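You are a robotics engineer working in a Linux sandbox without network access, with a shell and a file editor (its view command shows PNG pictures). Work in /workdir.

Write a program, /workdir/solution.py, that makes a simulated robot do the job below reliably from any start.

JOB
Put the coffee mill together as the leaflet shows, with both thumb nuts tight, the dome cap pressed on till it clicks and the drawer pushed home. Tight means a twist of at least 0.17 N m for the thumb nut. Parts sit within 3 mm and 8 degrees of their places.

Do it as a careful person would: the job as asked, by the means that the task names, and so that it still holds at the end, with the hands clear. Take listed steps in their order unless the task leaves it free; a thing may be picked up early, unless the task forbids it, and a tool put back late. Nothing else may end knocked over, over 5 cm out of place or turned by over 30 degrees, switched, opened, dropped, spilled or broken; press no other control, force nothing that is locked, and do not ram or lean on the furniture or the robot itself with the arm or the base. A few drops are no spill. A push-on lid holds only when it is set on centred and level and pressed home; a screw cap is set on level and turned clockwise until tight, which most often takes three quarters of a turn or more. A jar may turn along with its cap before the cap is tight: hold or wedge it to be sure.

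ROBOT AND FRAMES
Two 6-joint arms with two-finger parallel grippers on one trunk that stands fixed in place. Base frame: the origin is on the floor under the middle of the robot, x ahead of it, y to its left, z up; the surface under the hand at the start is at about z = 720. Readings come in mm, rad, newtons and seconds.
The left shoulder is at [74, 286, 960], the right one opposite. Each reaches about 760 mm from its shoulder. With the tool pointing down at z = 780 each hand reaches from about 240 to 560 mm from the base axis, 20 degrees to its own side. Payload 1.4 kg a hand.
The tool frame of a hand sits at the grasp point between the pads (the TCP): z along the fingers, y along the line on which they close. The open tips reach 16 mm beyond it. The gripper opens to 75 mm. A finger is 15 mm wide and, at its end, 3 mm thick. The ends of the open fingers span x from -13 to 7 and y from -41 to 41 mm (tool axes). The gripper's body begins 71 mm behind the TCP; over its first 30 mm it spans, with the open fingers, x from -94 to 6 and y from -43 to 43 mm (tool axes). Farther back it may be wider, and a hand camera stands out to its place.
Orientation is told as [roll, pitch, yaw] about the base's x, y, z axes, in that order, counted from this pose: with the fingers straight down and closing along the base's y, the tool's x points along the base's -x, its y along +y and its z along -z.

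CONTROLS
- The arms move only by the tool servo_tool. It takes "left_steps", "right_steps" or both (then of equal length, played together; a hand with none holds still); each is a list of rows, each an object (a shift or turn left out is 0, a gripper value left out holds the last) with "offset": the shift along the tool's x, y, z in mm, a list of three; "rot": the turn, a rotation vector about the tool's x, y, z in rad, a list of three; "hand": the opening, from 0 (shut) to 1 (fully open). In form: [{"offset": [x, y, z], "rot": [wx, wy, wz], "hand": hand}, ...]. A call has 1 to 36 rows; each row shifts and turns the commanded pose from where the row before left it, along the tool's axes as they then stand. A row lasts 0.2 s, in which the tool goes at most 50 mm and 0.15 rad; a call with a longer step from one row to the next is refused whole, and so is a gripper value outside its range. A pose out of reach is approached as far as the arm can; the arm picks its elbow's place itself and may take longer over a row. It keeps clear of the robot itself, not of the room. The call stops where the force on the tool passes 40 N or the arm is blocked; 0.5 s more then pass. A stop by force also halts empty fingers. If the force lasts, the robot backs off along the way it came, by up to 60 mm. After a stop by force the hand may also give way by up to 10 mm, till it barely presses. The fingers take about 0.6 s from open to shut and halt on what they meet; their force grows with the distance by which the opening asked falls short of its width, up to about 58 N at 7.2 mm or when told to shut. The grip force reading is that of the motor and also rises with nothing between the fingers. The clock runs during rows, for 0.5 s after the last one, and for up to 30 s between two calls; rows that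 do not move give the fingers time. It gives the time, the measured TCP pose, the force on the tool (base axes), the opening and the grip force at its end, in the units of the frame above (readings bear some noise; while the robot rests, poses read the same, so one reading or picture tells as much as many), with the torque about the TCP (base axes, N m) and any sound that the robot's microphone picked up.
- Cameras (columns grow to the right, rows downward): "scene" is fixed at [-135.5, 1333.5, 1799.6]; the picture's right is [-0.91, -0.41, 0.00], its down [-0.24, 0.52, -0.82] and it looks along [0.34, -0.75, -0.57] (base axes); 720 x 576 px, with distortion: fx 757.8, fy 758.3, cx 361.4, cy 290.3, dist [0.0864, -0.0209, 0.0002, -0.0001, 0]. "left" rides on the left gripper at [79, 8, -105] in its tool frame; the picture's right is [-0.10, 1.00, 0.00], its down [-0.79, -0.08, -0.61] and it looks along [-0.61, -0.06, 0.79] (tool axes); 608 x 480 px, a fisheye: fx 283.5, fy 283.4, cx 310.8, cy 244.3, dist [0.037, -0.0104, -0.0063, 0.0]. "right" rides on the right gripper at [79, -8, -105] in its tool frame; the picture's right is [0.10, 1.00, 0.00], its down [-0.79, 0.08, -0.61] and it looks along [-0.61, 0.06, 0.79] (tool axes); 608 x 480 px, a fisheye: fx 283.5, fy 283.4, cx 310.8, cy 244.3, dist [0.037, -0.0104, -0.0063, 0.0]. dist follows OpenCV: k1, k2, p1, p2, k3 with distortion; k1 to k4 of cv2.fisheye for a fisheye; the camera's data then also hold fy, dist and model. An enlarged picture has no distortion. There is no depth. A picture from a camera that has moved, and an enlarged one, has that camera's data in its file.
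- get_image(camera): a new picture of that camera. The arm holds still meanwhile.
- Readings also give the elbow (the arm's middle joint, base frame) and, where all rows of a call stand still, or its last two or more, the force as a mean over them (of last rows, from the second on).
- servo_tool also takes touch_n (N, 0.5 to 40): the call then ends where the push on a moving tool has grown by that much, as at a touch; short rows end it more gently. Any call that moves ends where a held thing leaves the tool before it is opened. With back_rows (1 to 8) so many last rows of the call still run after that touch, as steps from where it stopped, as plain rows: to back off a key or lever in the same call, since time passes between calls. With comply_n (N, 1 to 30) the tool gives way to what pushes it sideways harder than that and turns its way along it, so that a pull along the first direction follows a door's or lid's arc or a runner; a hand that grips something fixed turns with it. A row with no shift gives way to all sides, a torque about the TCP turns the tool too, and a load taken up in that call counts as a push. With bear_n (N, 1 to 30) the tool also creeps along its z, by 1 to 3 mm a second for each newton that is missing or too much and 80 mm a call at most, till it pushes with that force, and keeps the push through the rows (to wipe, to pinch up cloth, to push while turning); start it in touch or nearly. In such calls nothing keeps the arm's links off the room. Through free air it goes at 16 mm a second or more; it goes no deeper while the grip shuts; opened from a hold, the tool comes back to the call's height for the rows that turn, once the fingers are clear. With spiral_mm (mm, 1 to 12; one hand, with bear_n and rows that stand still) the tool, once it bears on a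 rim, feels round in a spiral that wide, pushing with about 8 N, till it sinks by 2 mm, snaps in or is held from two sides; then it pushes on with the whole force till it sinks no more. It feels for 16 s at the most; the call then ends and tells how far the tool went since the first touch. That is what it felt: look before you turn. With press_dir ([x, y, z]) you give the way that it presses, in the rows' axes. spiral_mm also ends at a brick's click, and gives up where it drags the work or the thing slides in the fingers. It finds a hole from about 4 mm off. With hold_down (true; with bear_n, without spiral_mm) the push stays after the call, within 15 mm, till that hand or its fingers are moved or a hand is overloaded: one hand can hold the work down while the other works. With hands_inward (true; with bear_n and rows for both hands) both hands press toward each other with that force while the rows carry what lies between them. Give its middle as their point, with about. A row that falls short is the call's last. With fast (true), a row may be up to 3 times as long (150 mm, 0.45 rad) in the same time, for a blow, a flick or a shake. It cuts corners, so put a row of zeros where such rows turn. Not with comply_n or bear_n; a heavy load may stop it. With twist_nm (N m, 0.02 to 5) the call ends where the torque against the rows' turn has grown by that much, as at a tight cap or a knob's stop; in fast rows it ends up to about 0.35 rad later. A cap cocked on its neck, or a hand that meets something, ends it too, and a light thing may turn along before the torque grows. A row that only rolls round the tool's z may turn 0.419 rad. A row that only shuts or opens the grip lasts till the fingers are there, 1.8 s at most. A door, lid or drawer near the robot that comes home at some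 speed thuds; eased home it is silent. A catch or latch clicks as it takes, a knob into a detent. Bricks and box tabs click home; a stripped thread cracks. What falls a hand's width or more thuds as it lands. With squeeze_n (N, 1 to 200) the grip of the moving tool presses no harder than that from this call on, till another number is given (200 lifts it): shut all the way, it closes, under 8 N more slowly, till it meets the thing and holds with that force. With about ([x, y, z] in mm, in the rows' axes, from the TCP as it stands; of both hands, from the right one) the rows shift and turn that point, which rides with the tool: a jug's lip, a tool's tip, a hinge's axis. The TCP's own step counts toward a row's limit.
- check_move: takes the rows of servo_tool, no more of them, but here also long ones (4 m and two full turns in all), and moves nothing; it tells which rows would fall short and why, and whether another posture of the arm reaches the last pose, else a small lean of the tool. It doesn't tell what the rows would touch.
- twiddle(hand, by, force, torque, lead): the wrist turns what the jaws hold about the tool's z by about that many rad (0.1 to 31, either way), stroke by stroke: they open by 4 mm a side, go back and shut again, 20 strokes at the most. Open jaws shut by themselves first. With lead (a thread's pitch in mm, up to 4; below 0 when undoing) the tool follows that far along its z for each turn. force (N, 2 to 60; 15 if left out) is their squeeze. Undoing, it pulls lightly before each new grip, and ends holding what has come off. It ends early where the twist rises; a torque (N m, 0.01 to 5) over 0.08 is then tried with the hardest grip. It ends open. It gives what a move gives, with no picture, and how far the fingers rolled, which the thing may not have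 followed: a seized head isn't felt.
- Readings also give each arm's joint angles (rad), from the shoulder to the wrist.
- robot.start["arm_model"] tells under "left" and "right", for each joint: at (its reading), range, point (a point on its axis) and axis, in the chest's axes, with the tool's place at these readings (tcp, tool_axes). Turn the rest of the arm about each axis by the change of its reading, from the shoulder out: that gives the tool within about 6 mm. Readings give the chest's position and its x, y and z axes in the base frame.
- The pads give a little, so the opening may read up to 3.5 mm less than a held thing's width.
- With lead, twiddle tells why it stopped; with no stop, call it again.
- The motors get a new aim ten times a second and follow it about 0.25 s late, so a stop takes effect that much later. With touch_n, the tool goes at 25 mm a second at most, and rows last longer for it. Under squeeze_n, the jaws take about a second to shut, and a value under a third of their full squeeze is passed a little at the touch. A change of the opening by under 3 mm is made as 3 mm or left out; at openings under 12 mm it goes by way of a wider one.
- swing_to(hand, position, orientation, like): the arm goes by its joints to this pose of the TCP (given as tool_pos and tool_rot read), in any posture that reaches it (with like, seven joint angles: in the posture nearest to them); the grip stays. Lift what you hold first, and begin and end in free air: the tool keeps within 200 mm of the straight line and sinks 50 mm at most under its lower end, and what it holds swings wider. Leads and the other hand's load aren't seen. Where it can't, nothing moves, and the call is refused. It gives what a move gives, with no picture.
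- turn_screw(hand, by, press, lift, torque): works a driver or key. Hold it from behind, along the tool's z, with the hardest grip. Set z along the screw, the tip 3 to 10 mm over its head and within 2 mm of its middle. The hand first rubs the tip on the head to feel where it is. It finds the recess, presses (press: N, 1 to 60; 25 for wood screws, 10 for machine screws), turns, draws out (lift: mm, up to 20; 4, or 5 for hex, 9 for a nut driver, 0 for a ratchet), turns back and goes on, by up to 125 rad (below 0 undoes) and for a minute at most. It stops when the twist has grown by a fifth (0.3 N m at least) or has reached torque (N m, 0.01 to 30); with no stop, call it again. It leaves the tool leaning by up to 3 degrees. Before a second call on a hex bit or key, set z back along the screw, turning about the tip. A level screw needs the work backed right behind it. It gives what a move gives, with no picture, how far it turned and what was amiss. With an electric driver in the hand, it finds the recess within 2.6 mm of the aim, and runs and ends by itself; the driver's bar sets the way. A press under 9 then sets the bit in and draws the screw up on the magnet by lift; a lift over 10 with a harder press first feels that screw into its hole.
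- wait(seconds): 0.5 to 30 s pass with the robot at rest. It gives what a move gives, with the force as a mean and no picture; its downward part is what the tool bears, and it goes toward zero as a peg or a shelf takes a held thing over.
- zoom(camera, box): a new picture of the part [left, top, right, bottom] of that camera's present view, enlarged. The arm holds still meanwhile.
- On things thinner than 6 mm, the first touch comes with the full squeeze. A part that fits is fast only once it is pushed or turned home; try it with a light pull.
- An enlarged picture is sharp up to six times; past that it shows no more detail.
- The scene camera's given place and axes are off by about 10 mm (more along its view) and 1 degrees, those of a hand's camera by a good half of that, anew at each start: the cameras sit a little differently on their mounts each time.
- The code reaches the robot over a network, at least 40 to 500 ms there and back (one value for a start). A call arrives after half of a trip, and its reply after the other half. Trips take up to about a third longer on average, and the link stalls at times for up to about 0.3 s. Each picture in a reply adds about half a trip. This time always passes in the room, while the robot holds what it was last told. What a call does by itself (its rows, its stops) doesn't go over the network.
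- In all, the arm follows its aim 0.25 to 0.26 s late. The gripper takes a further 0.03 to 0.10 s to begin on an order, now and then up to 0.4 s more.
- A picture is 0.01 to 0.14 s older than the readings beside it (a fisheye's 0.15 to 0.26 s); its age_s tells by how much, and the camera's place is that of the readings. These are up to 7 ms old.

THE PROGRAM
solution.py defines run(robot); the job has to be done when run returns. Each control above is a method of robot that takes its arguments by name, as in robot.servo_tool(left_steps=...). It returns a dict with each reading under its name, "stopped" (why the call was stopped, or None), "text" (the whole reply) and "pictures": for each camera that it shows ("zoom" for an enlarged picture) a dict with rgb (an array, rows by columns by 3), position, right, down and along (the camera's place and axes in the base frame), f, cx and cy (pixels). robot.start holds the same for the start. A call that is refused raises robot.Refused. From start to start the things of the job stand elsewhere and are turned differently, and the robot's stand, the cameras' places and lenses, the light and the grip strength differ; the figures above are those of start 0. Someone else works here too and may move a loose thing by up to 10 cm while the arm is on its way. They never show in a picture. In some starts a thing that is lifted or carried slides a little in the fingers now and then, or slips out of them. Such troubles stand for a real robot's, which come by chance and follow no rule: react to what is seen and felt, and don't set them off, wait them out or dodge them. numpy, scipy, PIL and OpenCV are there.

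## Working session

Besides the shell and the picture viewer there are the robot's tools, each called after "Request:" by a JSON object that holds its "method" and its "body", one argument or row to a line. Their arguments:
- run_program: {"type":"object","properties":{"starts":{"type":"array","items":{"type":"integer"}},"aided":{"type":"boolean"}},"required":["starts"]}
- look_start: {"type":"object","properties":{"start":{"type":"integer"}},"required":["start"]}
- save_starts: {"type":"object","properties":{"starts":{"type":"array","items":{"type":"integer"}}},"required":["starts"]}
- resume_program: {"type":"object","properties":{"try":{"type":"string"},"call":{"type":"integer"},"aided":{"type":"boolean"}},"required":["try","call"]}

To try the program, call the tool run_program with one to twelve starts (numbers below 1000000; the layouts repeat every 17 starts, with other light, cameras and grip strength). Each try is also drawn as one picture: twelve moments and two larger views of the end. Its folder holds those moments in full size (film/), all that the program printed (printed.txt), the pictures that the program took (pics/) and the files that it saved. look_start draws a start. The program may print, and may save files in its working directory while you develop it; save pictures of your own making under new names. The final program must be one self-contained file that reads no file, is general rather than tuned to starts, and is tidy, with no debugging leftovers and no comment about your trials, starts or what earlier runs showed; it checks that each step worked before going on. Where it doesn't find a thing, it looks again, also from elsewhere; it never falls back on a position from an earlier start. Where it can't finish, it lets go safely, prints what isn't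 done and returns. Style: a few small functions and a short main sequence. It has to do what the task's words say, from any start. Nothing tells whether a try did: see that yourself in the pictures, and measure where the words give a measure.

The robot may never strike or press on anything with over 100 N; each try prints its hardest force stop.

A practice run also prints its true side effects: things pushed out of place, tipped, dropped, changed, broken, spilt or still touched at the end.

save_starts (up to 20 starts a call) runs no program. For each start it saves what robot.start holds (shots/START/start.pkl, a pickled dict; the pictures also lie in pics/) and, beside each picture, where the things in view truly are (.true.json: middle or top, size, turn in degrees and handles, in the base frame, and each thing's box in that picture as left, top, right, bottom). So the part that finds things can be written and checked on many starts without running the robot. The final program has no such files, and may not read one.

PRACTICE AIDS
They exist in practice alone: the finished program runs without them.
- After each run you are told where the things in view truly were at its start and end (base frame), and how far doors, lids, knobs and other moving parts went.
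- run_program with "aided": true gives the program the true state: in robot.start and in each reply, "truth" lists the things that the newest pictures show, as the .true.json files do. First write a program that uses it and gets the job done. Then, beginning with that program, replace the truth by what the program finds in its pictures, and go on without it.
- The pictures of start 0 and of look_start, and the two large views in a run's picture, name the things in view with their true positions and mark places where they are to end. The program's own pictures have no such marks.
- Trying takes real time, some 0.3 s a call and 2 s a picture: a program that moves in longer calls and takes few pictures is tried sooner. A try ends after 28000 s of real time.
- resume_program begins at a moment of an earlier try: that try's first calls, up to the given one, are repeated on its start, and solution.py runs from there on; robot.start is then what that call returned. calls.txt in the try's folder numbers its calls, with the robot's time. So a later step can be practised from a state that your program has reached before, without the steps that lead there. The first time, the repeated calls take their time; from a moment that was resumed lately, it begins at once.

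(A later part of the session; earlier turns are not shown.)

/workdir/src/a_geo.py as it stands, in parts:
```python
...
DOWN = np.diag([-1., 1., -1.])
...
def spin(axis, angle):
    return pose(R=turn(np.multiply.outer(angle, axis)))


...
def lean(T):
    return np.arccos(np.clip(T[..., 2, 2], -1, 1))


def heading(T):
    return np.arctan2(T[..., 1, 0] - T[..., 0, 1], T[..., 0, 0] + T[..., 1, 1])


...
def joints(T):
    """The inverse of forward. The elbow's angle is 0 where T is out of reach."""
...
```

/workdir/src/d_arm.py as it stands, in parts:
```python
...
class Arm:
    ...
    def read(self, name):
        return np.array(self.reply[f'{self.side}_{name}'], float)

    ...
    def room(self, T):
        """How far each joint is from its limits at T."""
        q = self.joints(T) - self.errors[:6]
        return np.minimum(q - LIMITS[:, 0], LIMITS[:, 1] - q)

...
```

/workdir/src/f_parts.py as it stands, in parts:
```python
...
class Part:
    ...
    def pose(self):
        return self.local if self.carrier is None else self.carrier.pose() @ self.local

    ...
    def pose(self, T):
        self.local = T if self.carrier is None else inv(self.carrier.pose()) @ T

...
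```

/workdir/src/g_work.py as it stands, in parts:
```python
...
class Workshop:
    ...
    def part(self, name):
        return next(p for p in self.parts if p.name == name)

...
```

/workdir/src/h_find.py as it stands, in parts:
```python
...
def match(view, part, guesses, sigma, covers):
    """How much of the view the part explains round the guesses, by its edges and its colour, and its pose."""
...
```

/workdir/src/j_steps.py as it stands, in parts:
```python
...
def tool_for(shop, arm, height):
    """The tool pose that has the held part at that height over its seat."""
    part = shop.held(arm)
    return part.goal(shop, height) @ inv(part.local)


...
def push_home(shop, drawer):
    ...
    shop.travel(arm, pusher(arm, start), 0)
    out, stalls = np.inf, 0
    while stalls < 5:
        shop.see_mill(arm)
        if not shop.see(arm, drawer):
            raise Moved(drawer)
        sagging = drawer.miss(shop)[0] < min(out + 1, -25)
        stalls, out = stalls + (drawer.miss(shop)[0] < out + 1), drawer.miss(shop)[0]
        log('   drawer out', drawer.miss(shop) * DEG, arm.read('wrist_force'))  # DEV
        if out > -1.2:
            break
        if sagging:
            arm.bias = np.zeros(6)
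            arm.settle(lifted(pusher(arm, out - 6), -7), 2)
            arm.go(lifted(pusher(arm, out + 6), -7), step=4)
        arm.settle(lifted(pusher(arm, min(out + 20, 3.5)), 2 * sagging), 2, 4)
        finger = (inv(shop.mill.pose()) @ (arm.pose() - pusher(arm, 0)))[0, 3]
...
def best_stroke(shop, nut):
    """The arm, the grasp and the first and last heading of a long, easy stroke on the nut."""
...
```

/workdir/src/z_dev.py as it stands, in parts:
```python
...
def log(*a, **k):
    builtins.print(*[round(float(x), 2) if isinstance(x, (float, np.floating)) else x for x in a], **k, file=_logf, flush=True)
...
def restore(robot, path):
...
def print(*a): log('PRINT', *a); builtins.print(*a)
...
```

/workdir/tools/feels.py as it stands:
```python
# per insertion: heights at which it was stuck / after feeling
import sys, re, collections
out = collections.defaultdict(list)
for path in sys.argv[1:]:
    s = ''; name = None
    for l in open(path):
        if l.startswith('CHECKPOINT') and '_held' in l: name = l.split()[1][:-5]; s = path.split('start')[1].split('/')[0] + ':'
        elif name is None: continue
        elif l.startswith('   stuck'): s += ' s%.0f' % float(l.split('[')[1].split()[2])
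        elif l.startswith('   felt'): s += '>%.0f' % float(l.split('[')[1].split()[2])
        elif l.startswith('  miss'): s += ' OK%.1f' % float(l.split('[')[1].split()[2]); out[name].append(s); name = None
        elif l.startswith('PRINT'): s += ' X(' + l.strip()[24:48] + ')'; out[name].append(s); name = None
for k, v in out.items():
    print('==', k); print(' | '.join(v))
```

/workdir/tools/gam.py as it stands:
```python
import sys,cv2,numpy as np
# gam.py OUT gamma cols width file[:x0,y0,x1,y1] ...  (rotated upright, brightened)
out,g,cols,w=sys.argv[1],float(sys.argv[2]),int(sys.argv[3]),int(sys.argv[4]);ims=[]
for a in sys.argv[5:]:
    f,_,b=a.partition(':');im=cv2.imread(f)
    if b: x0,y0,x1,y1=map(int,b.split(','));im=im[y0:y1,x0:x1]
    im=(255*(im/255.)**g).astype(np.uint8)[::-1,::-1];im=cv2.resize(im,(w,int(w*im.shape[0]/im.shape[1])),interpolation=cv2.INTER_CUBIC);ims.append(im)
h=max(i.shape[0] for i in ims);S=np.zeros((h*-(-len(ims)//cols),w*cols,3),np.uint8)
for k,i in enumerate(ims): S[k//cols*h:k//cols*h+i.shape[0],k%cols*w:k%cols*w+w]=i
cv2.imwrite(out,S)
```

```bash
cd /workdir; mkdir -p old/v7; cp src/*.py old/v7/
awk '/CHECKPOINT 7collar/{f=1} f' runs/034_start45/log.txt | grep -v '^|' | grep -v -E 'creep|  sink|scan|spot' | sed -e 's/  */ /g' | cut -c1-150 | head -60 | head -c 5000
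```

```text
CHECKPOINT 7collar 918 pics 190 t 1549.9 cpu 175.46
PLAN crank right cost 5.42 G [ 6.6 -0. 18.7] tilt 41.99 w 18 place None
 d179 crank 0.91 at [ 25.7 -247.4 -71.2] lean 1 yaw 111 moved [-1.5 -3.7 0.8 -0.4 0.8 -0.3]
 d180 crank 0.79 at [ 25.5 -246.5 -70.6] lean 1 yaw 111 moved [-0.3 0.9 0.6 -0. 0. 0.1]
 off [-1. -1.6 -0.9 0. -0. 0. ]
 gap 17.2
 d181 crank 0.85 at [ 21.9 -247.3 -47.4] lean 2 yaw 111 moved [-0.8 0.5 1.2 -0.6 -0.4 -0.1]
CHECKPOINT crank_held 933 pics 193 t 1570.3 cpu 176.73
 #934 right servo_tool F[0. 0.6 0. ] M[-0.01, 0.0, 0.02] gap 0.0 :: stopped in row 7 (right hand): the held thing left the tool; the commanded pose is
PRINT Trying again: the hand met something.
PLAN cap right cost 4.2 G [-0. -5.7 16.8] tilt 35.99 w 16 place [ -82. -206. -73.3]
 d186 cap 0.83 at [-39.8 -90.9 -73.8] lean 1 yaw 1 moved [-3. 4. -1.1 0. -0.7 -1.1]
 d187 cap 0.73 at [-39.8 -91.1 -73.9] lean 1 yaw 2 moved [-0. -0.2 -0.1 -0.7 -0.3 0.2]
 off [0.6 0.2 2.1 1. 0.1 0. ]
 gap 14.9
 d188 cap 0.77 at [-44.1 -91.5 -46.2] lean 2 yaw 2 moved [-0. 0.5 0.1 -0.1 1.3 -0.1]
 set down [-33. -38.6 -45.9 -50.7 -55.2 -55.2] [ 1.6 -0.5 -1. -0.4 -0.1 0.3]
 d189 cap 0.92 at [ -84.8 -207.4 -72.3] lean 1 yaw -160 moved [ 0.5 -1.7 -0.9 0.6 0.2 -0. ]
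PLAN crank right cost 5.07 G [76.6 -1. 28.8] tilt 23.99 w 24 place None
 d190 crank 0.85 at [ 27.5 -268.3 -70.8] lean 1 yaw 111 moved [-1.7 -1.2 0.5 -0.6 0.7 0.1]
 d191 crank 0.82 at [ 27.6 -267.6 -70.8] lean 1 yaw 111 moved [ 0.1 0.7 -0. 0. -0. 0.1]
 off [-0.4 -0.3 1.1 0.1 0. -0.1]
 gap 22.5
 d192 crank 0.86 at [ 26.5 -269.1 -48. ] lean 2 yaw 110 moved [-1. -0.9 -0.1 -0.5 1. -0.6]
CHECKPOINT crank_held 986 pics 204 t 1652.6 cpu 198.85
 d193 mill 0.76 [ 2.7 1.9 -1.5 0.6 -0.1 0.1]
 d194 crank 0.79 at [ -2.1 -5.9 103. ] lean 0 yaw -94 moved [-0.4 -1.9 1.1 0. 0.5 -0.1]
 d195 spindle 0.68 at [-0.5 0.4 -5.4] lean 1 yaw 102 moved [ 0.4 -0.2 -0.6 0.3 0.3 15.9]
 d196 mill 0.77 [ 2.2 0.3 0.5 0.7 0. -0. ]
 line up [ -0.1 0.6 -27.5 -0.4 -0.4 -0. ]
 d197 mill 0.78 [ 1.6 -0.8 -0.3 0.7 -0.2 -0.3]
 line up [ 1.8 0.2 -24. -0.2 -0.4 0.1]
 d198 mill 0.78 [ 1. -1.2 -0.5 0.6 -0.3 -0.3]
 line up [ 2.3 -0.2 -23.8 -0.2 -0.2 0.1]
 d199 mill 0.78 [ 1.1 -1.1 -0.6 0.7 -0.3 -0.3]
 line up [ 2.2 -0.2 -23.5 -0.2 -0.2 0.1]
 d200 mill 0.76 [ 2.7 -0.2 0.4 0.8 -0.1 -0.1]
 d201 crank 0.64 at [-1.1 -1.4 61.1] lean 3 yaw -78 moved [ 0.6 0.3 -0.4 0.6 -2.2 0.1]
 entered [-1.1 -0.6 -2.9 0.7 -2.7 0.1]
 d202 mill 0.77 [ 1.4 0.3 0. 0.6 -0.3 -0.1]
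 d203 crank 0.50 at [ 2.5 -5. 55.6] lean 5 yaw -79 moved [ 1.9 -1.9 -4.2 3.1 0.3 -0.5]
 d204 crank 0.52 at [ 2.3 -4.7 58. ] lean 6 yaw -79 moved [ 1.7 -1.6 -1.8 4.8 0.7 -0.4]
PRINT Trying again: the crank is not where it was.
 d205 mill 0.75 [ 3.5 -1. -0.1 0.1 -0.2 0.1]
 d215 mill 0.77 [ 3.3 0.4 -0.6 0.5 0.1 0.5]
 d226 mill 0.76 [ 4.2 -1.1 -0.5 0.7 -0.1 0.2]
 d237 mill 0.72 [ 3.9 -2. -0.7 -0.1 -0.2 -0.1]
PRINT Stopping: the crank is nowhere to be seen.
PRINT Not done: crank, cap.
END wall 4152.95 calls 1201 pics 264 t 1917.4 cpu 236.56
```

```bash
cd /workdir; export OMP_NUM_THREADS=1; sed -n '986,1030p' runs/034_start45/calls.txt | awk '{printf "%s:%s:%s ", $1,$2,substr($4,1,2)}'; echo; grep -n "LIMITS =\|STOPS =" -A1 src/a_geo.py | cut -c1-200; cat > /tmp/t.py <<'E'
exec(open('tools/lib.py').read())
shop=restore(None,'runs/034_start45/cp_crank_held.pkl'); arm=shop.arms[0]; c=shop.part('crank'); sp=shop.part('spindle')
print('spindle yaw',heading(sp.local)*57.3,'bias',arm.bias)
for yaw in (0,16):
  sp.local=sp.local@spin(Z,np.radians(yaw))
  for h in (33,25,0):
    T=tool_for(shop,arm,h); q=arm.joints(T)-arm.errors[:6]
    print(yaw,h,T[:3,3],np.round(q,2).tolist(),np.round(arm.room(T),2).tolist())
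E
python3 /tmp/t.py 2>&1 | tail -8; python3 tools/gam.py v/a.jpg 0.7 3 500 runs/034_start45/d194_crank.jpg runs/034_start45/d196_mill.jpg runs/034_start45/d199_mill.jpg runs/034_start45/d201_crank.jpg runs/034_start45/d203_crank.jpg runs/034_start45/d205_mill.jpg >/dev/null
```

```text
986:1652.7:zo 987:1656.8:se 988:1657.6:sw 989:1663.8:se 990:1664.9:wa 991:1665.0:ge 992:1665.5:zo 993:1667.1:se 994:1668.1:se 995:1669.1:se 996:1670.1:se 997:1671.1:se 998:1672.2:wa 999:1672.3:ge 1000:1673.6:se 1001:1674.6:se 1002:1675.6:se 1003:1676.6:se 1004:1677.6:se 1005:1678.7:wa 1006:1678.8:ge 1007:1680.2:se 1008:1681.0:se 1009:1681.8:se 1010:1682.6:se 1011:1683.4:se 1012:1684.5:wa 1013:1684.6:ge 1014:1685.7:se 1015:1686.5:se 1016:1687.3:se 1017:1688.1:se 1018:1689.0:se 1019:1690.1:wa 1020:1690.4:ge 1021:1693.6:se 1022:1694.7:wa 1023:1694.9:ge 1024:1695.3:zo 1025:1696.3:se 1026:1697.3:se 1027:1698.6:se 1028:1699.4:se 1029:1700.2:se 1030:1701.0:se 
109:STOPS = np.array([[-2.5, 2.5], [-1.5, 2.03], [.1, 2.75], [-4.41, -1.39], [-1.5, 1.5], [-2.03, 2.03]])
110:LIMITS = np.array([[-2., 2.], [-1.5, 2.02], [.44, 2.55], [-4.4, -1.4], [-1.4, 1.4], [-2.02, 2.02]])
111-
spindle yaw 85.94052673629085 bias [ 0.12 -0.74 -2.21 -0.    0.   -0.  ]
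0 33 [ -3.76 -78.86 126.84] [0.28, 0.87, 0.54, -1.62, 0.33, 0.93] [1.72, 1.15, 0.1, 0.22, 1.07, 1.09]
0 25 [ -3.73 -78.78 118.84] [0.28, 0.86, 0.58, -1.66, 0.33, 0.93] [1.72, 1.16, 0.14, 0.26, 1.07, 1.09]
0 0 [ -3.64 -78.52  93.84] [0.28, 0.85, 0.7, -1.76, 0.33, 0.93] [1.72, 1.17, 0.26, 0.36, 1.07, 1.09]
16 33 [ 17.6  -77.4  126.93] [0.27, 1.16, -0.0, -1.25, 0.38, 1.24] [1.73, 0.86, -0.44, -0.15, 1.02, 0.78]
16 25 [ 17.63 -77.31 118.93] [0.27, 1.17, -0.0, -1.27, 0.38, 1.24] [1.73, 0.85, -0.44, -0.13, 1.02, 0.78]
16 0 [ 17.72 -77.05  93.93] [0.27, 1.22, -0.0, -1.31, 0.38, 1.24] [1.73, 0.8, -0.44, -0.09, 1.02, 0.78]
```

View /workdir/v/a.jpg

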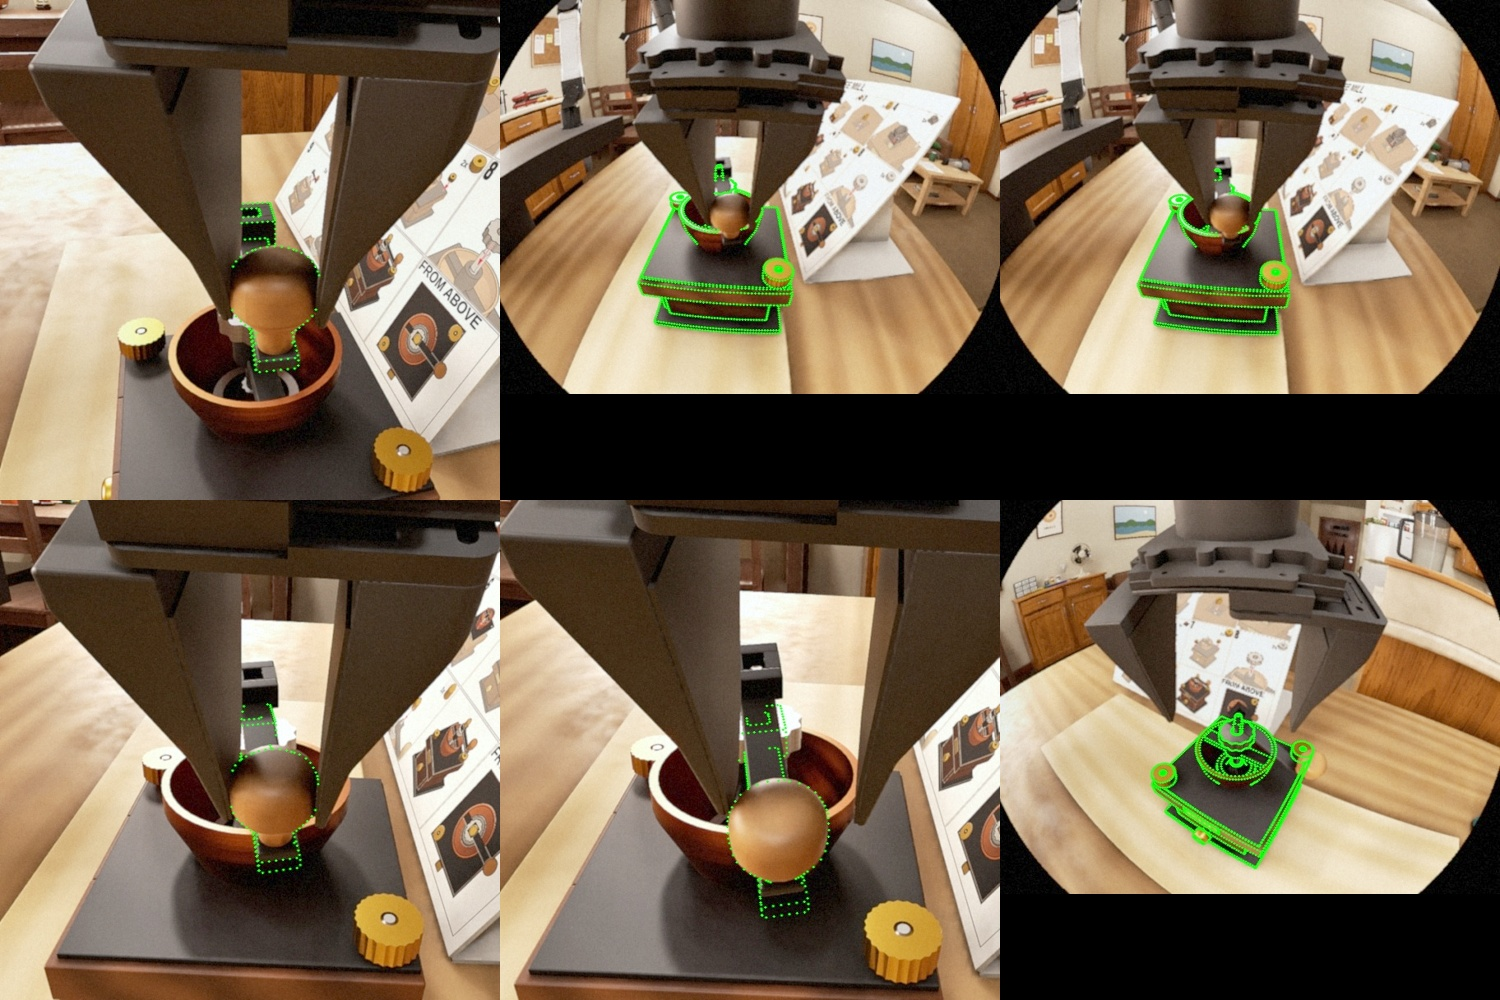

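```bash
cd /workdir
awk '/CHECKPOINT 7collar/{f=1} f' runs/034_start50/log.txt | grep -v '^|' | grep -v -E 'creep|  sink|scan| None |mill 0' | sed -e 's/  */ /g' | cut -c1-130 | head -32 | head -c 3000; ls runs/034_start50/d*crank.jpg | tail -30 | head -8 | tr '\n' ' '
```

```text
CHECKPOINT 7collar 935 pics 188 t 1785.9 cpu 161.33
PLAN crank right cost 6.71 G [-4.7 0. 17.1] tilt 17.99 w 18 place [-231.7 -141.8 -85.3]
 d176 crank 0.89 at [-239. -246.9 -83.5] lean 0 yaw 35 moved [ 0.4 0.3 -1.8 -0.3 -0.2 -0.4]
 d177 crank 0.79 at [-239.7 -246. -83.7] lean 0 yaw 35 moved [-0.7 0.9 -0.2 0.1 0.2 0.2]
 off [ 0.4 0.1 1.7 0.2 -0.2 -0.2]
 gap 17.3
 d178 crank 0.84 at [-240.6 -243.9 -59. ] lean 0 yaw 34 moved [ 1.8 1.5 -1.5 0.4 -0.6 -0.5]
 set down [-44.4 -50.6 -56. -62.9 -65.1 -67. ] [ 1. 1.6 -2.1 0.3 -0.1 0.2]
 d179 crank 0.87 at [-239.2 -138.6 -83.6] lean 1 yaw -48 moved [-0.9 1. -0.3 -1.1 -0.3 -0.1]
PLAN crank right cost 5.57 G [76.6 -6.2 26.7] tilt 35.99 w 24 place None
 d180 crank 0.74 at [-239.2 -138.6 -83.6] lean 1 yaw -48 moved [-0. -0. -0.1 0.4 1.6 -0.3]
 d181 crank 0.76 at [-239.3 -138.6 -83.9] lean 1 yaw -48 moved [-0.1 -0. -0.3 0.4 -0.4 0.1]
 off [ 0.6 -0.1 0.7 -0.6 0.3 -0.2]
 gap 22.6
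 d182 crank 0.80 at [-241. -139.3 -58.2] lean 2 yaw -48 moved [ 0.1 0.8 -0.1 0.2 0.3 0.6]
CHECKPOINT crank_held 977 pics 195 t 1867.1 cpu 177.05
 #978 right servo_tool F[-0.4 -0.6 0. ] M[0.0, 0.0, -0.01] gap 0.0 :: stopped in row 7 (right hand): the held thing left the tool;
PRINT Trying again: the hand met something.
 d184 spot [-218. -256.] r 54 -> crank cpu 178.61
PLAN crank right cost 6.39 G [73. -7.6 25.9] tilt 41.99 w 24 place None
 d185 crank 0.33 at [-267.2 -243.5 -81.8] lean 13 yaw -16 moved [ 0.3 1.3 -3. 7.1 2.4 -0.4]
PRINT Trying again: the crank is not where it was.
 d221 spot [-220. -257.] r 50 -> crank cpu 211.27
PLAN crank right cost 8.31 G [-0.6 0. 21.1] tilt 5.99 w 18 place [-230.7 -143. -85.3]
 d222 crank 0.58 at [-264.2 -240.3 -85. ] lean 17 yaw -13 moved [ 2.1 1.4 -0.1 0.3 -11. -2.1]
PRINT Trying again: the crank is not where it was.
 d226 spot [-219. -257.] r 52 -> crank cpu 227.97
PLAN crank right cost 9.12 G [73. -6.6 27.7] tilt 41.99 w 24 place None
 d227 crank 0.54 at [-260.1 -229.3 -83.6] lean 16 yaw -18 moved [ 3.2 14.8 -1.9 -2.5 -2.9 -3.6]
PRINT Trying again: the crank is not where it was.
 d241 spot [-76. 26.] r 8 -> crank cpu 241.61
NO PLAN crank [-69.4 -19.7 -62. ] 64.61
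runs/034_start50/d176_crank.jpg runs/034_start50/d177_crank.jpg runs/034_start50/d178_crank.jpg runs/034_start50/d179_crank.jpg runs/034_start50/d180_crank.jpg runs/034_start50/d181_crank.jpg runs/034_start50/d182_crank.jpg runs/034_start50/d185_crank.jpg 
```

```bash
cd /workdir; python3 tools/gam.py v/a.jpg 0.7 3 450 runs/034_start50/d184_spot.jpg runs/034_start50/d185_crank.jpg runs/034_start50/d222_crank.jpg >/dev/null
```

```text
(no output)
```

View /workdir/v/a.jpg

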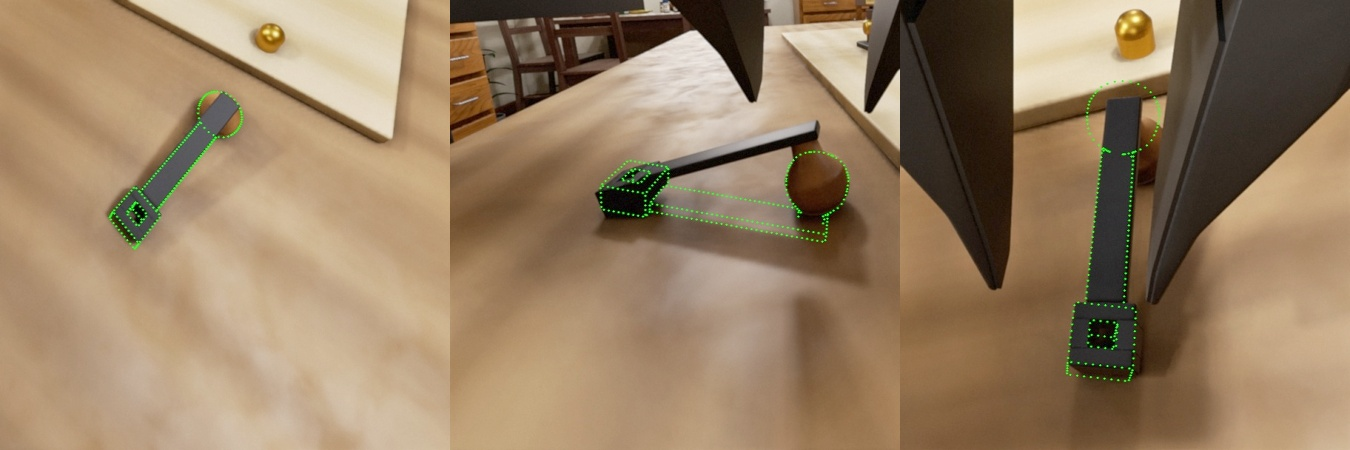

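```bash
cd /workdir
for s in 34 38 42; do echo "== $s"; awk '/CHECKPOINT 9cap/{f=1} f' runs/034_start$s/log.txt | grep -E 'drawer|PRINT' | grep -v ' at \[' | sed -e 's/  */ /g' -e 's/drawer out//' | cut -c1-46 | tr '\n' ';' | head -c 900; echo; done
python3 - <<'E'
import re,glob,numpy as np
a=np.array([[float(x) for x in re.findall(r'-?\d+\.\d*',l)] for f in glob.glob('runs/034_*/log.txt') for l in open(f) if 'creep' in l and l.startswith('   creep')])
print(len(a),'xy',np.percentile(np.hypot(a[:,0],a[:,1]),[50,75,90,99]).round(2),'z',np.percentile(abs(a[:,2]),[50,75,90,99]).round(2))
E
python3 tools/feels.py runs/034_*/log.txt | cut -c1-200 | head -c 2500
```

```text
== 34
 final drawer [-1.5 -0.8 2.6 0.7 -0.9 0.2];  [-2. 1.4 3. 1.1 0.2 0.8] [-0.8 -0.5 0.3];  [-1.6 1.9 4.2 -0.1 -0.1 -0. ] [-4.2 1.2 2.7];  [-2.3 1.7 4.5 -0.6 -0.1 -0.5] [-1.2 0. 3.1];  [-2.6 2.4 5.3 -1.4 -0. -0.6] [-2.4 1. 1.4];  [-2.7 2.2 5.3 -1.8 -0.4 -0.4] [-2.4 -0.8 1.5;PRINT Checking again: the drawer sticks.; final drawer [-2.7 -0.3 3.6 0.4 -1.1 0.1];  [-1.7 -1.5 2.2 0.7 0.6 -0.2] [0.2 0.4 0.1];  [-0.5 0. 1.7 1.9 0.1 0.8] [-1. 0.9 1.7];PRINT The coffee mill is put together.;
== 38
 final drawer [-1.5 -1.3 3.4 -0.1 -0.3 -0.2];  [-2.8 -5.4 4.8 -0.1 -0.3 -0. ] [ 0.7 -0.6 0.;  [-1.5 -7.6 5.5 -0.3 0.2 -0.3] [-1.7 0.6 3.7];  [-1.9 -9.1 6.1 -0.9 -0.3 -0.4] [-2.8 0.9 1.4;  [ -2.2 -10.2 6.8 -1.1 -0.4 -0.7] [-4.4 2.1 2;  [ -2.4 -10.9 7.3 -1.5 -0.4 -0.7] [-4.5 1.8 1;  [ -3.2 -15.8 9.8 0.4 -1.6 -2.9] [-3.8 2.6 1.;PRINT Checking again: the drawer sticks.;PRINT Checking again: the drawer is not where ;PRINT Checking again: the drawer is not where ; final drawer [-3.6 -1.8 5.2 0.2 -0.9 0.2];  [-2.6 -0.9 2.9 0.4 -0.2 0.4] [0.1 0.5 0.3];  [ 0.1 -1.5 1.7 0.8 -1.3 0.6] [-3.1 0. 2.6];PRINT The coffee mill is put together.;
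== 42
 final drawer [-2.3 -0.4 4.4 0.9 -1.1 0.8];  [-2.7 -4. 4.6 0.2 -0.9 -0.4] [ 0.5 -0.9 -0.2;  [-1.4 -5.5 5.1 -0.2 -1.7 -0.3] [-3. -0.6 3.7;  [-2.1 -7.3 6.2 0.3 -1.5 0.6] [-3.1 0.5 -0.7];  [-2.6 -8.4 7.3 1.1 -1.3 0.8] [-1.1 2.4 -0.2];  [-2.8 -8.5 7.9 1.2 -1.4 0.3] [-2.4 -0.4 -1.6;  [-2.9 -9. 8.3 1.2 -1.4 0.4] [-1.6 1. -0.6];PRINT Checking again: the drawer sticks.; final drawer [-4. -1.2 6. 0.9 -1.3 0.8];  [-3.1 -5.3 5.2 0.2 -1.2 -0.5] [ 0.4 -0.1 -0.;  [-1.5 -7.4 5.5 -0.5 -2.2 -0.4] [-2.6 -0.1 2.;  [-2.1 -9.5 6.6 -0.8 -1.9 -0.2] [-2.1 1.3 1.6;  [-2.3 -9.9 7.2 -1.1 -1.7 -0.6] [-2.7 0. -0.1;  [ -2.6 -10.6 7.7 -1.5 -1.5 -0.6] [-0.3 1.8 -;  [ -2.9 -10.7 8.5 -1.8 -1.5 -1. ] [-3.2 0.1 -;PRINT Checking again: the drawer sticks.; final drawer [-4.6 -3.3 6.8 -0.8 -1.4 -0.6];  [-3.7 -6.6 5.9 -0.8 -1.1 -0.9] [-0.1 -0.3 1.;  [-2.1 -8.9 6.7 -1.1 -1.5 -0.5] [-2.6 0.5 3.3;  [ -2.7 -10.4 7.5 -1.2 -1.1 0. ]
2027 xy [0.14 0.32 0.71 1.72] z [0.2  0.3  0.54 1.5 ]
== drawer
34: X(drawer does not go in.) | 34: OK-3.1 | 35: OK-1.3 | 38: OK-3.5 | 39: OK-3.5 | 42: OK-3.4 | 43: OK-3.3 | 44: OK-3.9 | 45: OK-3.4 | 46: OK-3.2 | 47: OK-1.3 | 49: OK-1.7 | 50: OK-3.0
== bush
34: s18>6 OK1.4 | 35: s21>20 s21>16 s11>7 OK1.4 | 38: OK1.5 | 39: s19>12 OK0.2 | 42: s18>6 OK0.5 | 43: s19>13 s7>0 OK0.4 | 44: OK0.6 | 45: s21>20 s20>16 s12>6 OK1.3 | 46: OK1.1 | 47: s20>18 OK1.0 | 49
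== burr
34: OK-0.0 | 35: OK-0.4 | 38: s20>18 s19>13 OK-0.2 | 39: OK-0.5 | 42: s16>8 s8>2 s2 OK-0.0 | 43: OK-0.7 | 44: OK-0.3 | 45: OK-0.5 | 46: s18>17 s18>13 s9>4 OK0.0 | 47: OK-0.5 | 49: s23>18 s18>13 s6>5 s
== spindle
34: OK0.2 | 35: OK1.1 | 38: OK0.8 | 39: s8>1 OK0.2 | 42: s18>15 s6>2 s2 OK1.8 | 43: OK1.0 | 44: s19>19 s20>19 s19>13 s1 OK1.3 | 45: OK2.2 | 46: s9>1 OK1.4 | 47: OK1.0 | 49: OK0.4 | 50: OK0.6
== hopper
34: s44>32 OK0.1 | 35: s2>2 s2 OK0.4 | 38: s2 OK1.2 | 39: s50>43 s30>26 s18>7 OK0.7 | 42: s15>11 OK0.9 | 43: s17>11 OK1.0 | 44: s62>54 s49>45 s42>40 OK0.8 | 45: s44>40 s21>17 s17>12 s1 OK0.1 | 46: s31
== nut
34: s14>7 OK7.2 | 34: s12>7 OK7.2 | 35: s14>6 OK7.2 | 35: s14>15 s15>7 OK7.3 | 38: s14>7 OK8.5 | 38: s15>7 OK7.6 | 39: s13>6 OK6.4 | 39: s14>15 s15>15 s15>15 s15>16 s16 s15>15 s15>16 s15>16 s15>15 s16
== collar
34: s21>21 s21>21 s21>21 s21>21 s21 OK0.5 | 35: s22>20 s22>18 s9>6 s2 OK0.6 | 38: s21>21 s22>22 s22>22 s22>12 s2 OK1.4 | 39: s24>20 s22>14 s5>0 OK1.1 | 42: s21>21 s21>13 OK0.5 | 43: s22>21 s22>14 s2 O
== crank
34: s13>4 OK3.7 | 35: OK2.5 | 38: s12>5 OK1.7 | 39: s11>4 OK0.1 | 42: s10>6 OK3.9 | 43: s12>5 OK3.3 | 44: s13>8 OK2.0 | 45: X(hand met something.) | 45: X(crank is not where it wa) | 46: s10>-1 OK0.4 
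== cap
34: s7>8 s7>7 s7>7 s7>7 s7 s7>7 s7>7 s7>7 s7>8 s7 s7>7 s7>7 OK1.1 | 35: s9>9 s9>8 s9>3 OK1.0 | 38: s8>7 s8>8 s8>4 OK0.5 | 39: s5 X(cap does not click.) | 39: s7>7 OK-1.1 | 42: OK0.6 | 43: s10>7 s8>8 s
```

```bash
cd /workdir
grep -v creep runs/034_start35/log.txt | grep -B4 -A1 'PRINT Trying' | sed -e 's/  */ /g' | cut -c1-140 | head -c 3000; grep -v creep runs/034_start34/log.txt | grep -B7 'drawer does not go' | sed -e 's/  */ /g' | cut -c1-100
```

```text
 d113 mill 0.71 [ 9.2 2.7 -0.3 -0.6 -0.1 -0.3]
 d114 nut 0.87 at [ 53.8 -56.6 10.3] lean 1 yaw -59 moved [-0.2 -0.5 0.1 0.5 -0.3 -0.2]
 astray [-0.9 1.1 -4.6 -0.2 0.3 0.2]
 d115 mill 0.48 [16.9 18.9 7.3 -1.5 -0.1 3.7]
PRINT Trying again: the case is not where it was.
 d116 mill 0.76 [ 2.2 -1.9 0.2 0.1 -0.5 -0.5]
--
 d194 nut 0.79 at [ 54.1 -54.9 5.9] lean 1 yaw -60 moved [ 0.1 1.2 -0.7 -2. 0.2 -0.9]
 firm gap 22.4 off [-31.3 -13.8 -30.7 -3.8 10.5 0.2] M 0.17 grip 51.4
 astray [-2.9 -4.4 -8.3 -0.8 1.1 -0.2]
 d195 mill 0.33 [22.4 15.7 2.5 0.8 -1.3 5.9]
PRINT Trying again: the case is not where it was.
 d196 mill 0.71 [ 8.1 -3.2 -0.1 0.1 -0.8 2.4]
--
 d268 nut 0.82 at [ 8.1 -108.8 -74. ] lean 0 yaw -1 moved [-0.4 -1.1 -0.1 0.1 0. 0. ]
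 off [ 0.8 1.2 1.1 -0.1 -0.2 -0.1]
 gap 22.1
 #1268 right servo_tool F[-2. -0.6 -1. ] M[-0.02, 0.0, 0.02] gap 0.0 :: stopped in row 7 (right hand): the held thing left the tool; the com
PRINT Trying again: the hand met something.
 d269 mill 0.69 [10.6 -1.7 -0.6 -0.1 -0.7 3.2]
|nut 9 0.09|nut 94 0.76NO PLAN nut [ 20. -50.2 9.2] 93.56
PRINT Trying again: the nut is not where it was.
 d270 mill 0.70 [10.6 -2.2 -0.3 -0.1 -0.8 3.1]
 line up [-0.3 0.8 -1.6 0.1 0.1 -0.2]
 slide -104 2 [-100.4 -8.9 4.8 -0.8 1.6 6.2] [ 4.5 -5.9 -1.1]
 slide -96 1 [-96. -6. 5. 0.1 2.7 6.3] [ 0.5 -2.3 0.7]
 slide -90 2 [-90.1 -6.4 4.5 0.2 2.4 6.3] [ 1.5 -0.4 1.2]
 slide -90 2 [-90.3 -9.8 4.1 0.4 2.7 6.7] [-7.3 6.6 1.6]
 slide -82 2 [-88.7 -5.4 4.6 0.5 3.3 3.9] [-8.9 3.5 4.2]
 d27 mill 0.81 [-0.2 0.1 2.3 -0.6 -0.2 -0.3]
PRINT Trying again: the drawer does not go in.
```

```bash
cd /workdir; export OMP_NUM_THREADS=1; grep '^stroke' runs/034_*/log.txt | awk '{printf "%s %s %d %d>%d | ", substr($1,15,2),substr($2,1,1),$4,$5,$6}'; echo; python3 - <<'E'
import re,glob,numpy as np
for f in sorted(glob.glob('runs/03[34]_*/log.txt')):
    big=[];st=None
    for l in open(f):
        if l.startswith('stroke'): st=l.split()[1][0]+l.split()[3][:2]
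        m=re.match(r'   (firm|light) gap (\S+) off \[(.*?)\]',l)
        if m:
            v=np.array(m[3].split(),float)
            if np.linalg.norm(v[:3])>14: big.append(f'{st}{m[1][0]}{v[[0,1,2,4]].round().astype(int).tolist()}'.replace(' ',''))
    if big: print(f[5:16],' '.join(big)[:200])
E
cat > /tmp/t.py <<'E'
exec(open('tools/lib.py').read())
shop=restore(None,'runs/034_start35/cp_4hopper.pkl'); nut=shop.parts[5]; nut.local=nut.seat.copy(); nut.carrier=shop.mill
arm,grasp,first,last=best_stroke(shop,nut); print(arm.side,180-lean(grasp)*57.3,grasp[:3,3],np.degrees([first,last]))
for a in np.linspace(first,last,4):
    T=shop.mill.pose()@pose(nut.seat[:3,3]+2*Z)@spin(Z,a)@grasp
    print(round(a*57.3),np.round(arm.joints(T)-arm.errors[:6],2).tolist(),np.round(arm.room(T),2).tolist())
E
python3 /tmp/t.py 2>&1 | tail -6
```

```text
34 r 59 85>35 | 34 l 23 0>-90 | 35 r 47 90>35 | 35 r 53 90>35 | 35 r 53 85>35 | 35 l 29 -5>-95 | 38 r 53 85>35 | 38 l 23 5>-85 | 39 r 59 75>35 | 39 l 35 10>-80 | 42 r 59 75>35 | 42 l 35 10>-80 | 43 r 47 80>35 | 43 l 23 5>-85 | 44 r 23 60>-20 | 44 l 29 -5>-95 | 45 r 53 85>35 | 45 l 29 5>-85 | 46 r 47 85>35 | 46 l 29 -5>-95 | 47 r 47 85>35 | 47 l 17 10>-80 | 49 r 59 70>35 | 49 l 23 20>-70 | 50 r 59 65>30 | 50 l 29 5>-85 | 
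033_start18 r53f[-13,-4,-12,4] r47f[-8,-1,-12,2] r47f[-31,-9,-35,8]
034_start35 r53l[-14,-6,-10,4] r53l[-25,-10,-20,8] r53l[-26,-11,-23,9] r53f[-31,-14,-31,10] r53f[-14,-3,-10,5] r53f[-11,-4,-17,4]
right 53.99071866451341 [-9.12  0.   20.16] [90. 35.]
90 [0.31, 1.09, 0.65, -2.26, 0.87, 1.06] [1.69, 0.93, 0.21, 0.86, 0.53, 0.96]
72 [0.35, 0.87, 1.12, -2.82, 0.68, 0.63] [1.65, 1.15, 0.68, 1.42, 0.72, 1.39]
53 [0.41, 0.78, 1.35, -3.12, 0.41, 0.31] [1.59, 1.24, 0.91, 1.28, 0.99, 1.71]
35 [0.48, 0.74, 1.44, -3.24, 0.09, 0.06] [1.52, 1.28, 1.0, 1.16, 1.31, 1.96]
```

```bash
cd /workdir; grep -v creep runs/034_start35/log.txt | grep -B9 -A3 'off \[-25\.\|off \[-26\.' | sed -e 's/  */ /g' | cut -c1-90 | head -22; python3 tools/gam.py v/a.jpg 0.7 3 480 runs/034_start35/d193_mill.jpg runs/034_start35/d195_mill.jpg runs/034_start35/d115_mill.jpg >/dev/null
```

```text
 d180 nut 0.89 at [ 53.9 -56. 7. ] lean 1 yaw -59 moved [ 0. -1.4 0.4 1.6 -0. 0.1]
 d181 mill 0.73 [11.7 5. 0.7 0. -0.3 0.4]
 d182 nut 0.92 at [ 53.9 -55.9 7. ] lean 1 yaw -59 moved [-0. 0.1 0. -0.5 0. -0.1]
 light gap 22.4 off [-24.6 -10.3 -20.1 -3.1 8. 0.8] M 0.15 grip 22.8
 astray [-7.8 -2.7 -8.2 -0.8 2. -0.1]
 d183 mill 0.69 [13.5 5.5 1.6 -0.3 -0.3 0.5]
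 d184 nut 0.91 at [ 54. -55.9 6.9] lean 1 yaw -59 moved [ 0.1 -0. 0.1 0.3 0.1 -0.2]
 d185 mill 0.72 [12.8 4.7 0.9 -0.1 -0.2 0.5]
 d186 nut 0.95 at [ 53.9 -55.5 6.8] lean 1 yaw -59 moved [-0.1 0.4 -0.2 -0.2 -0.1 0.1]
 light gap 22.4 off [-26.3 -11.1 -22.9 -3.1 8.7 1. ] M 0.1 grip 22.3
 astray [-7.3 -5.8 -8.4 -2.5 2. -0.4]
 d187 mill 0.73 [13.3 5.7 0.9 -0.5 -0.3 0.5]
 d188 nut 0.86 at [ 54. -56.2 6.7] lean 1 yaw -60 moved [ 0.1 -0.7 0.2 0.3 0. -0.4]
```

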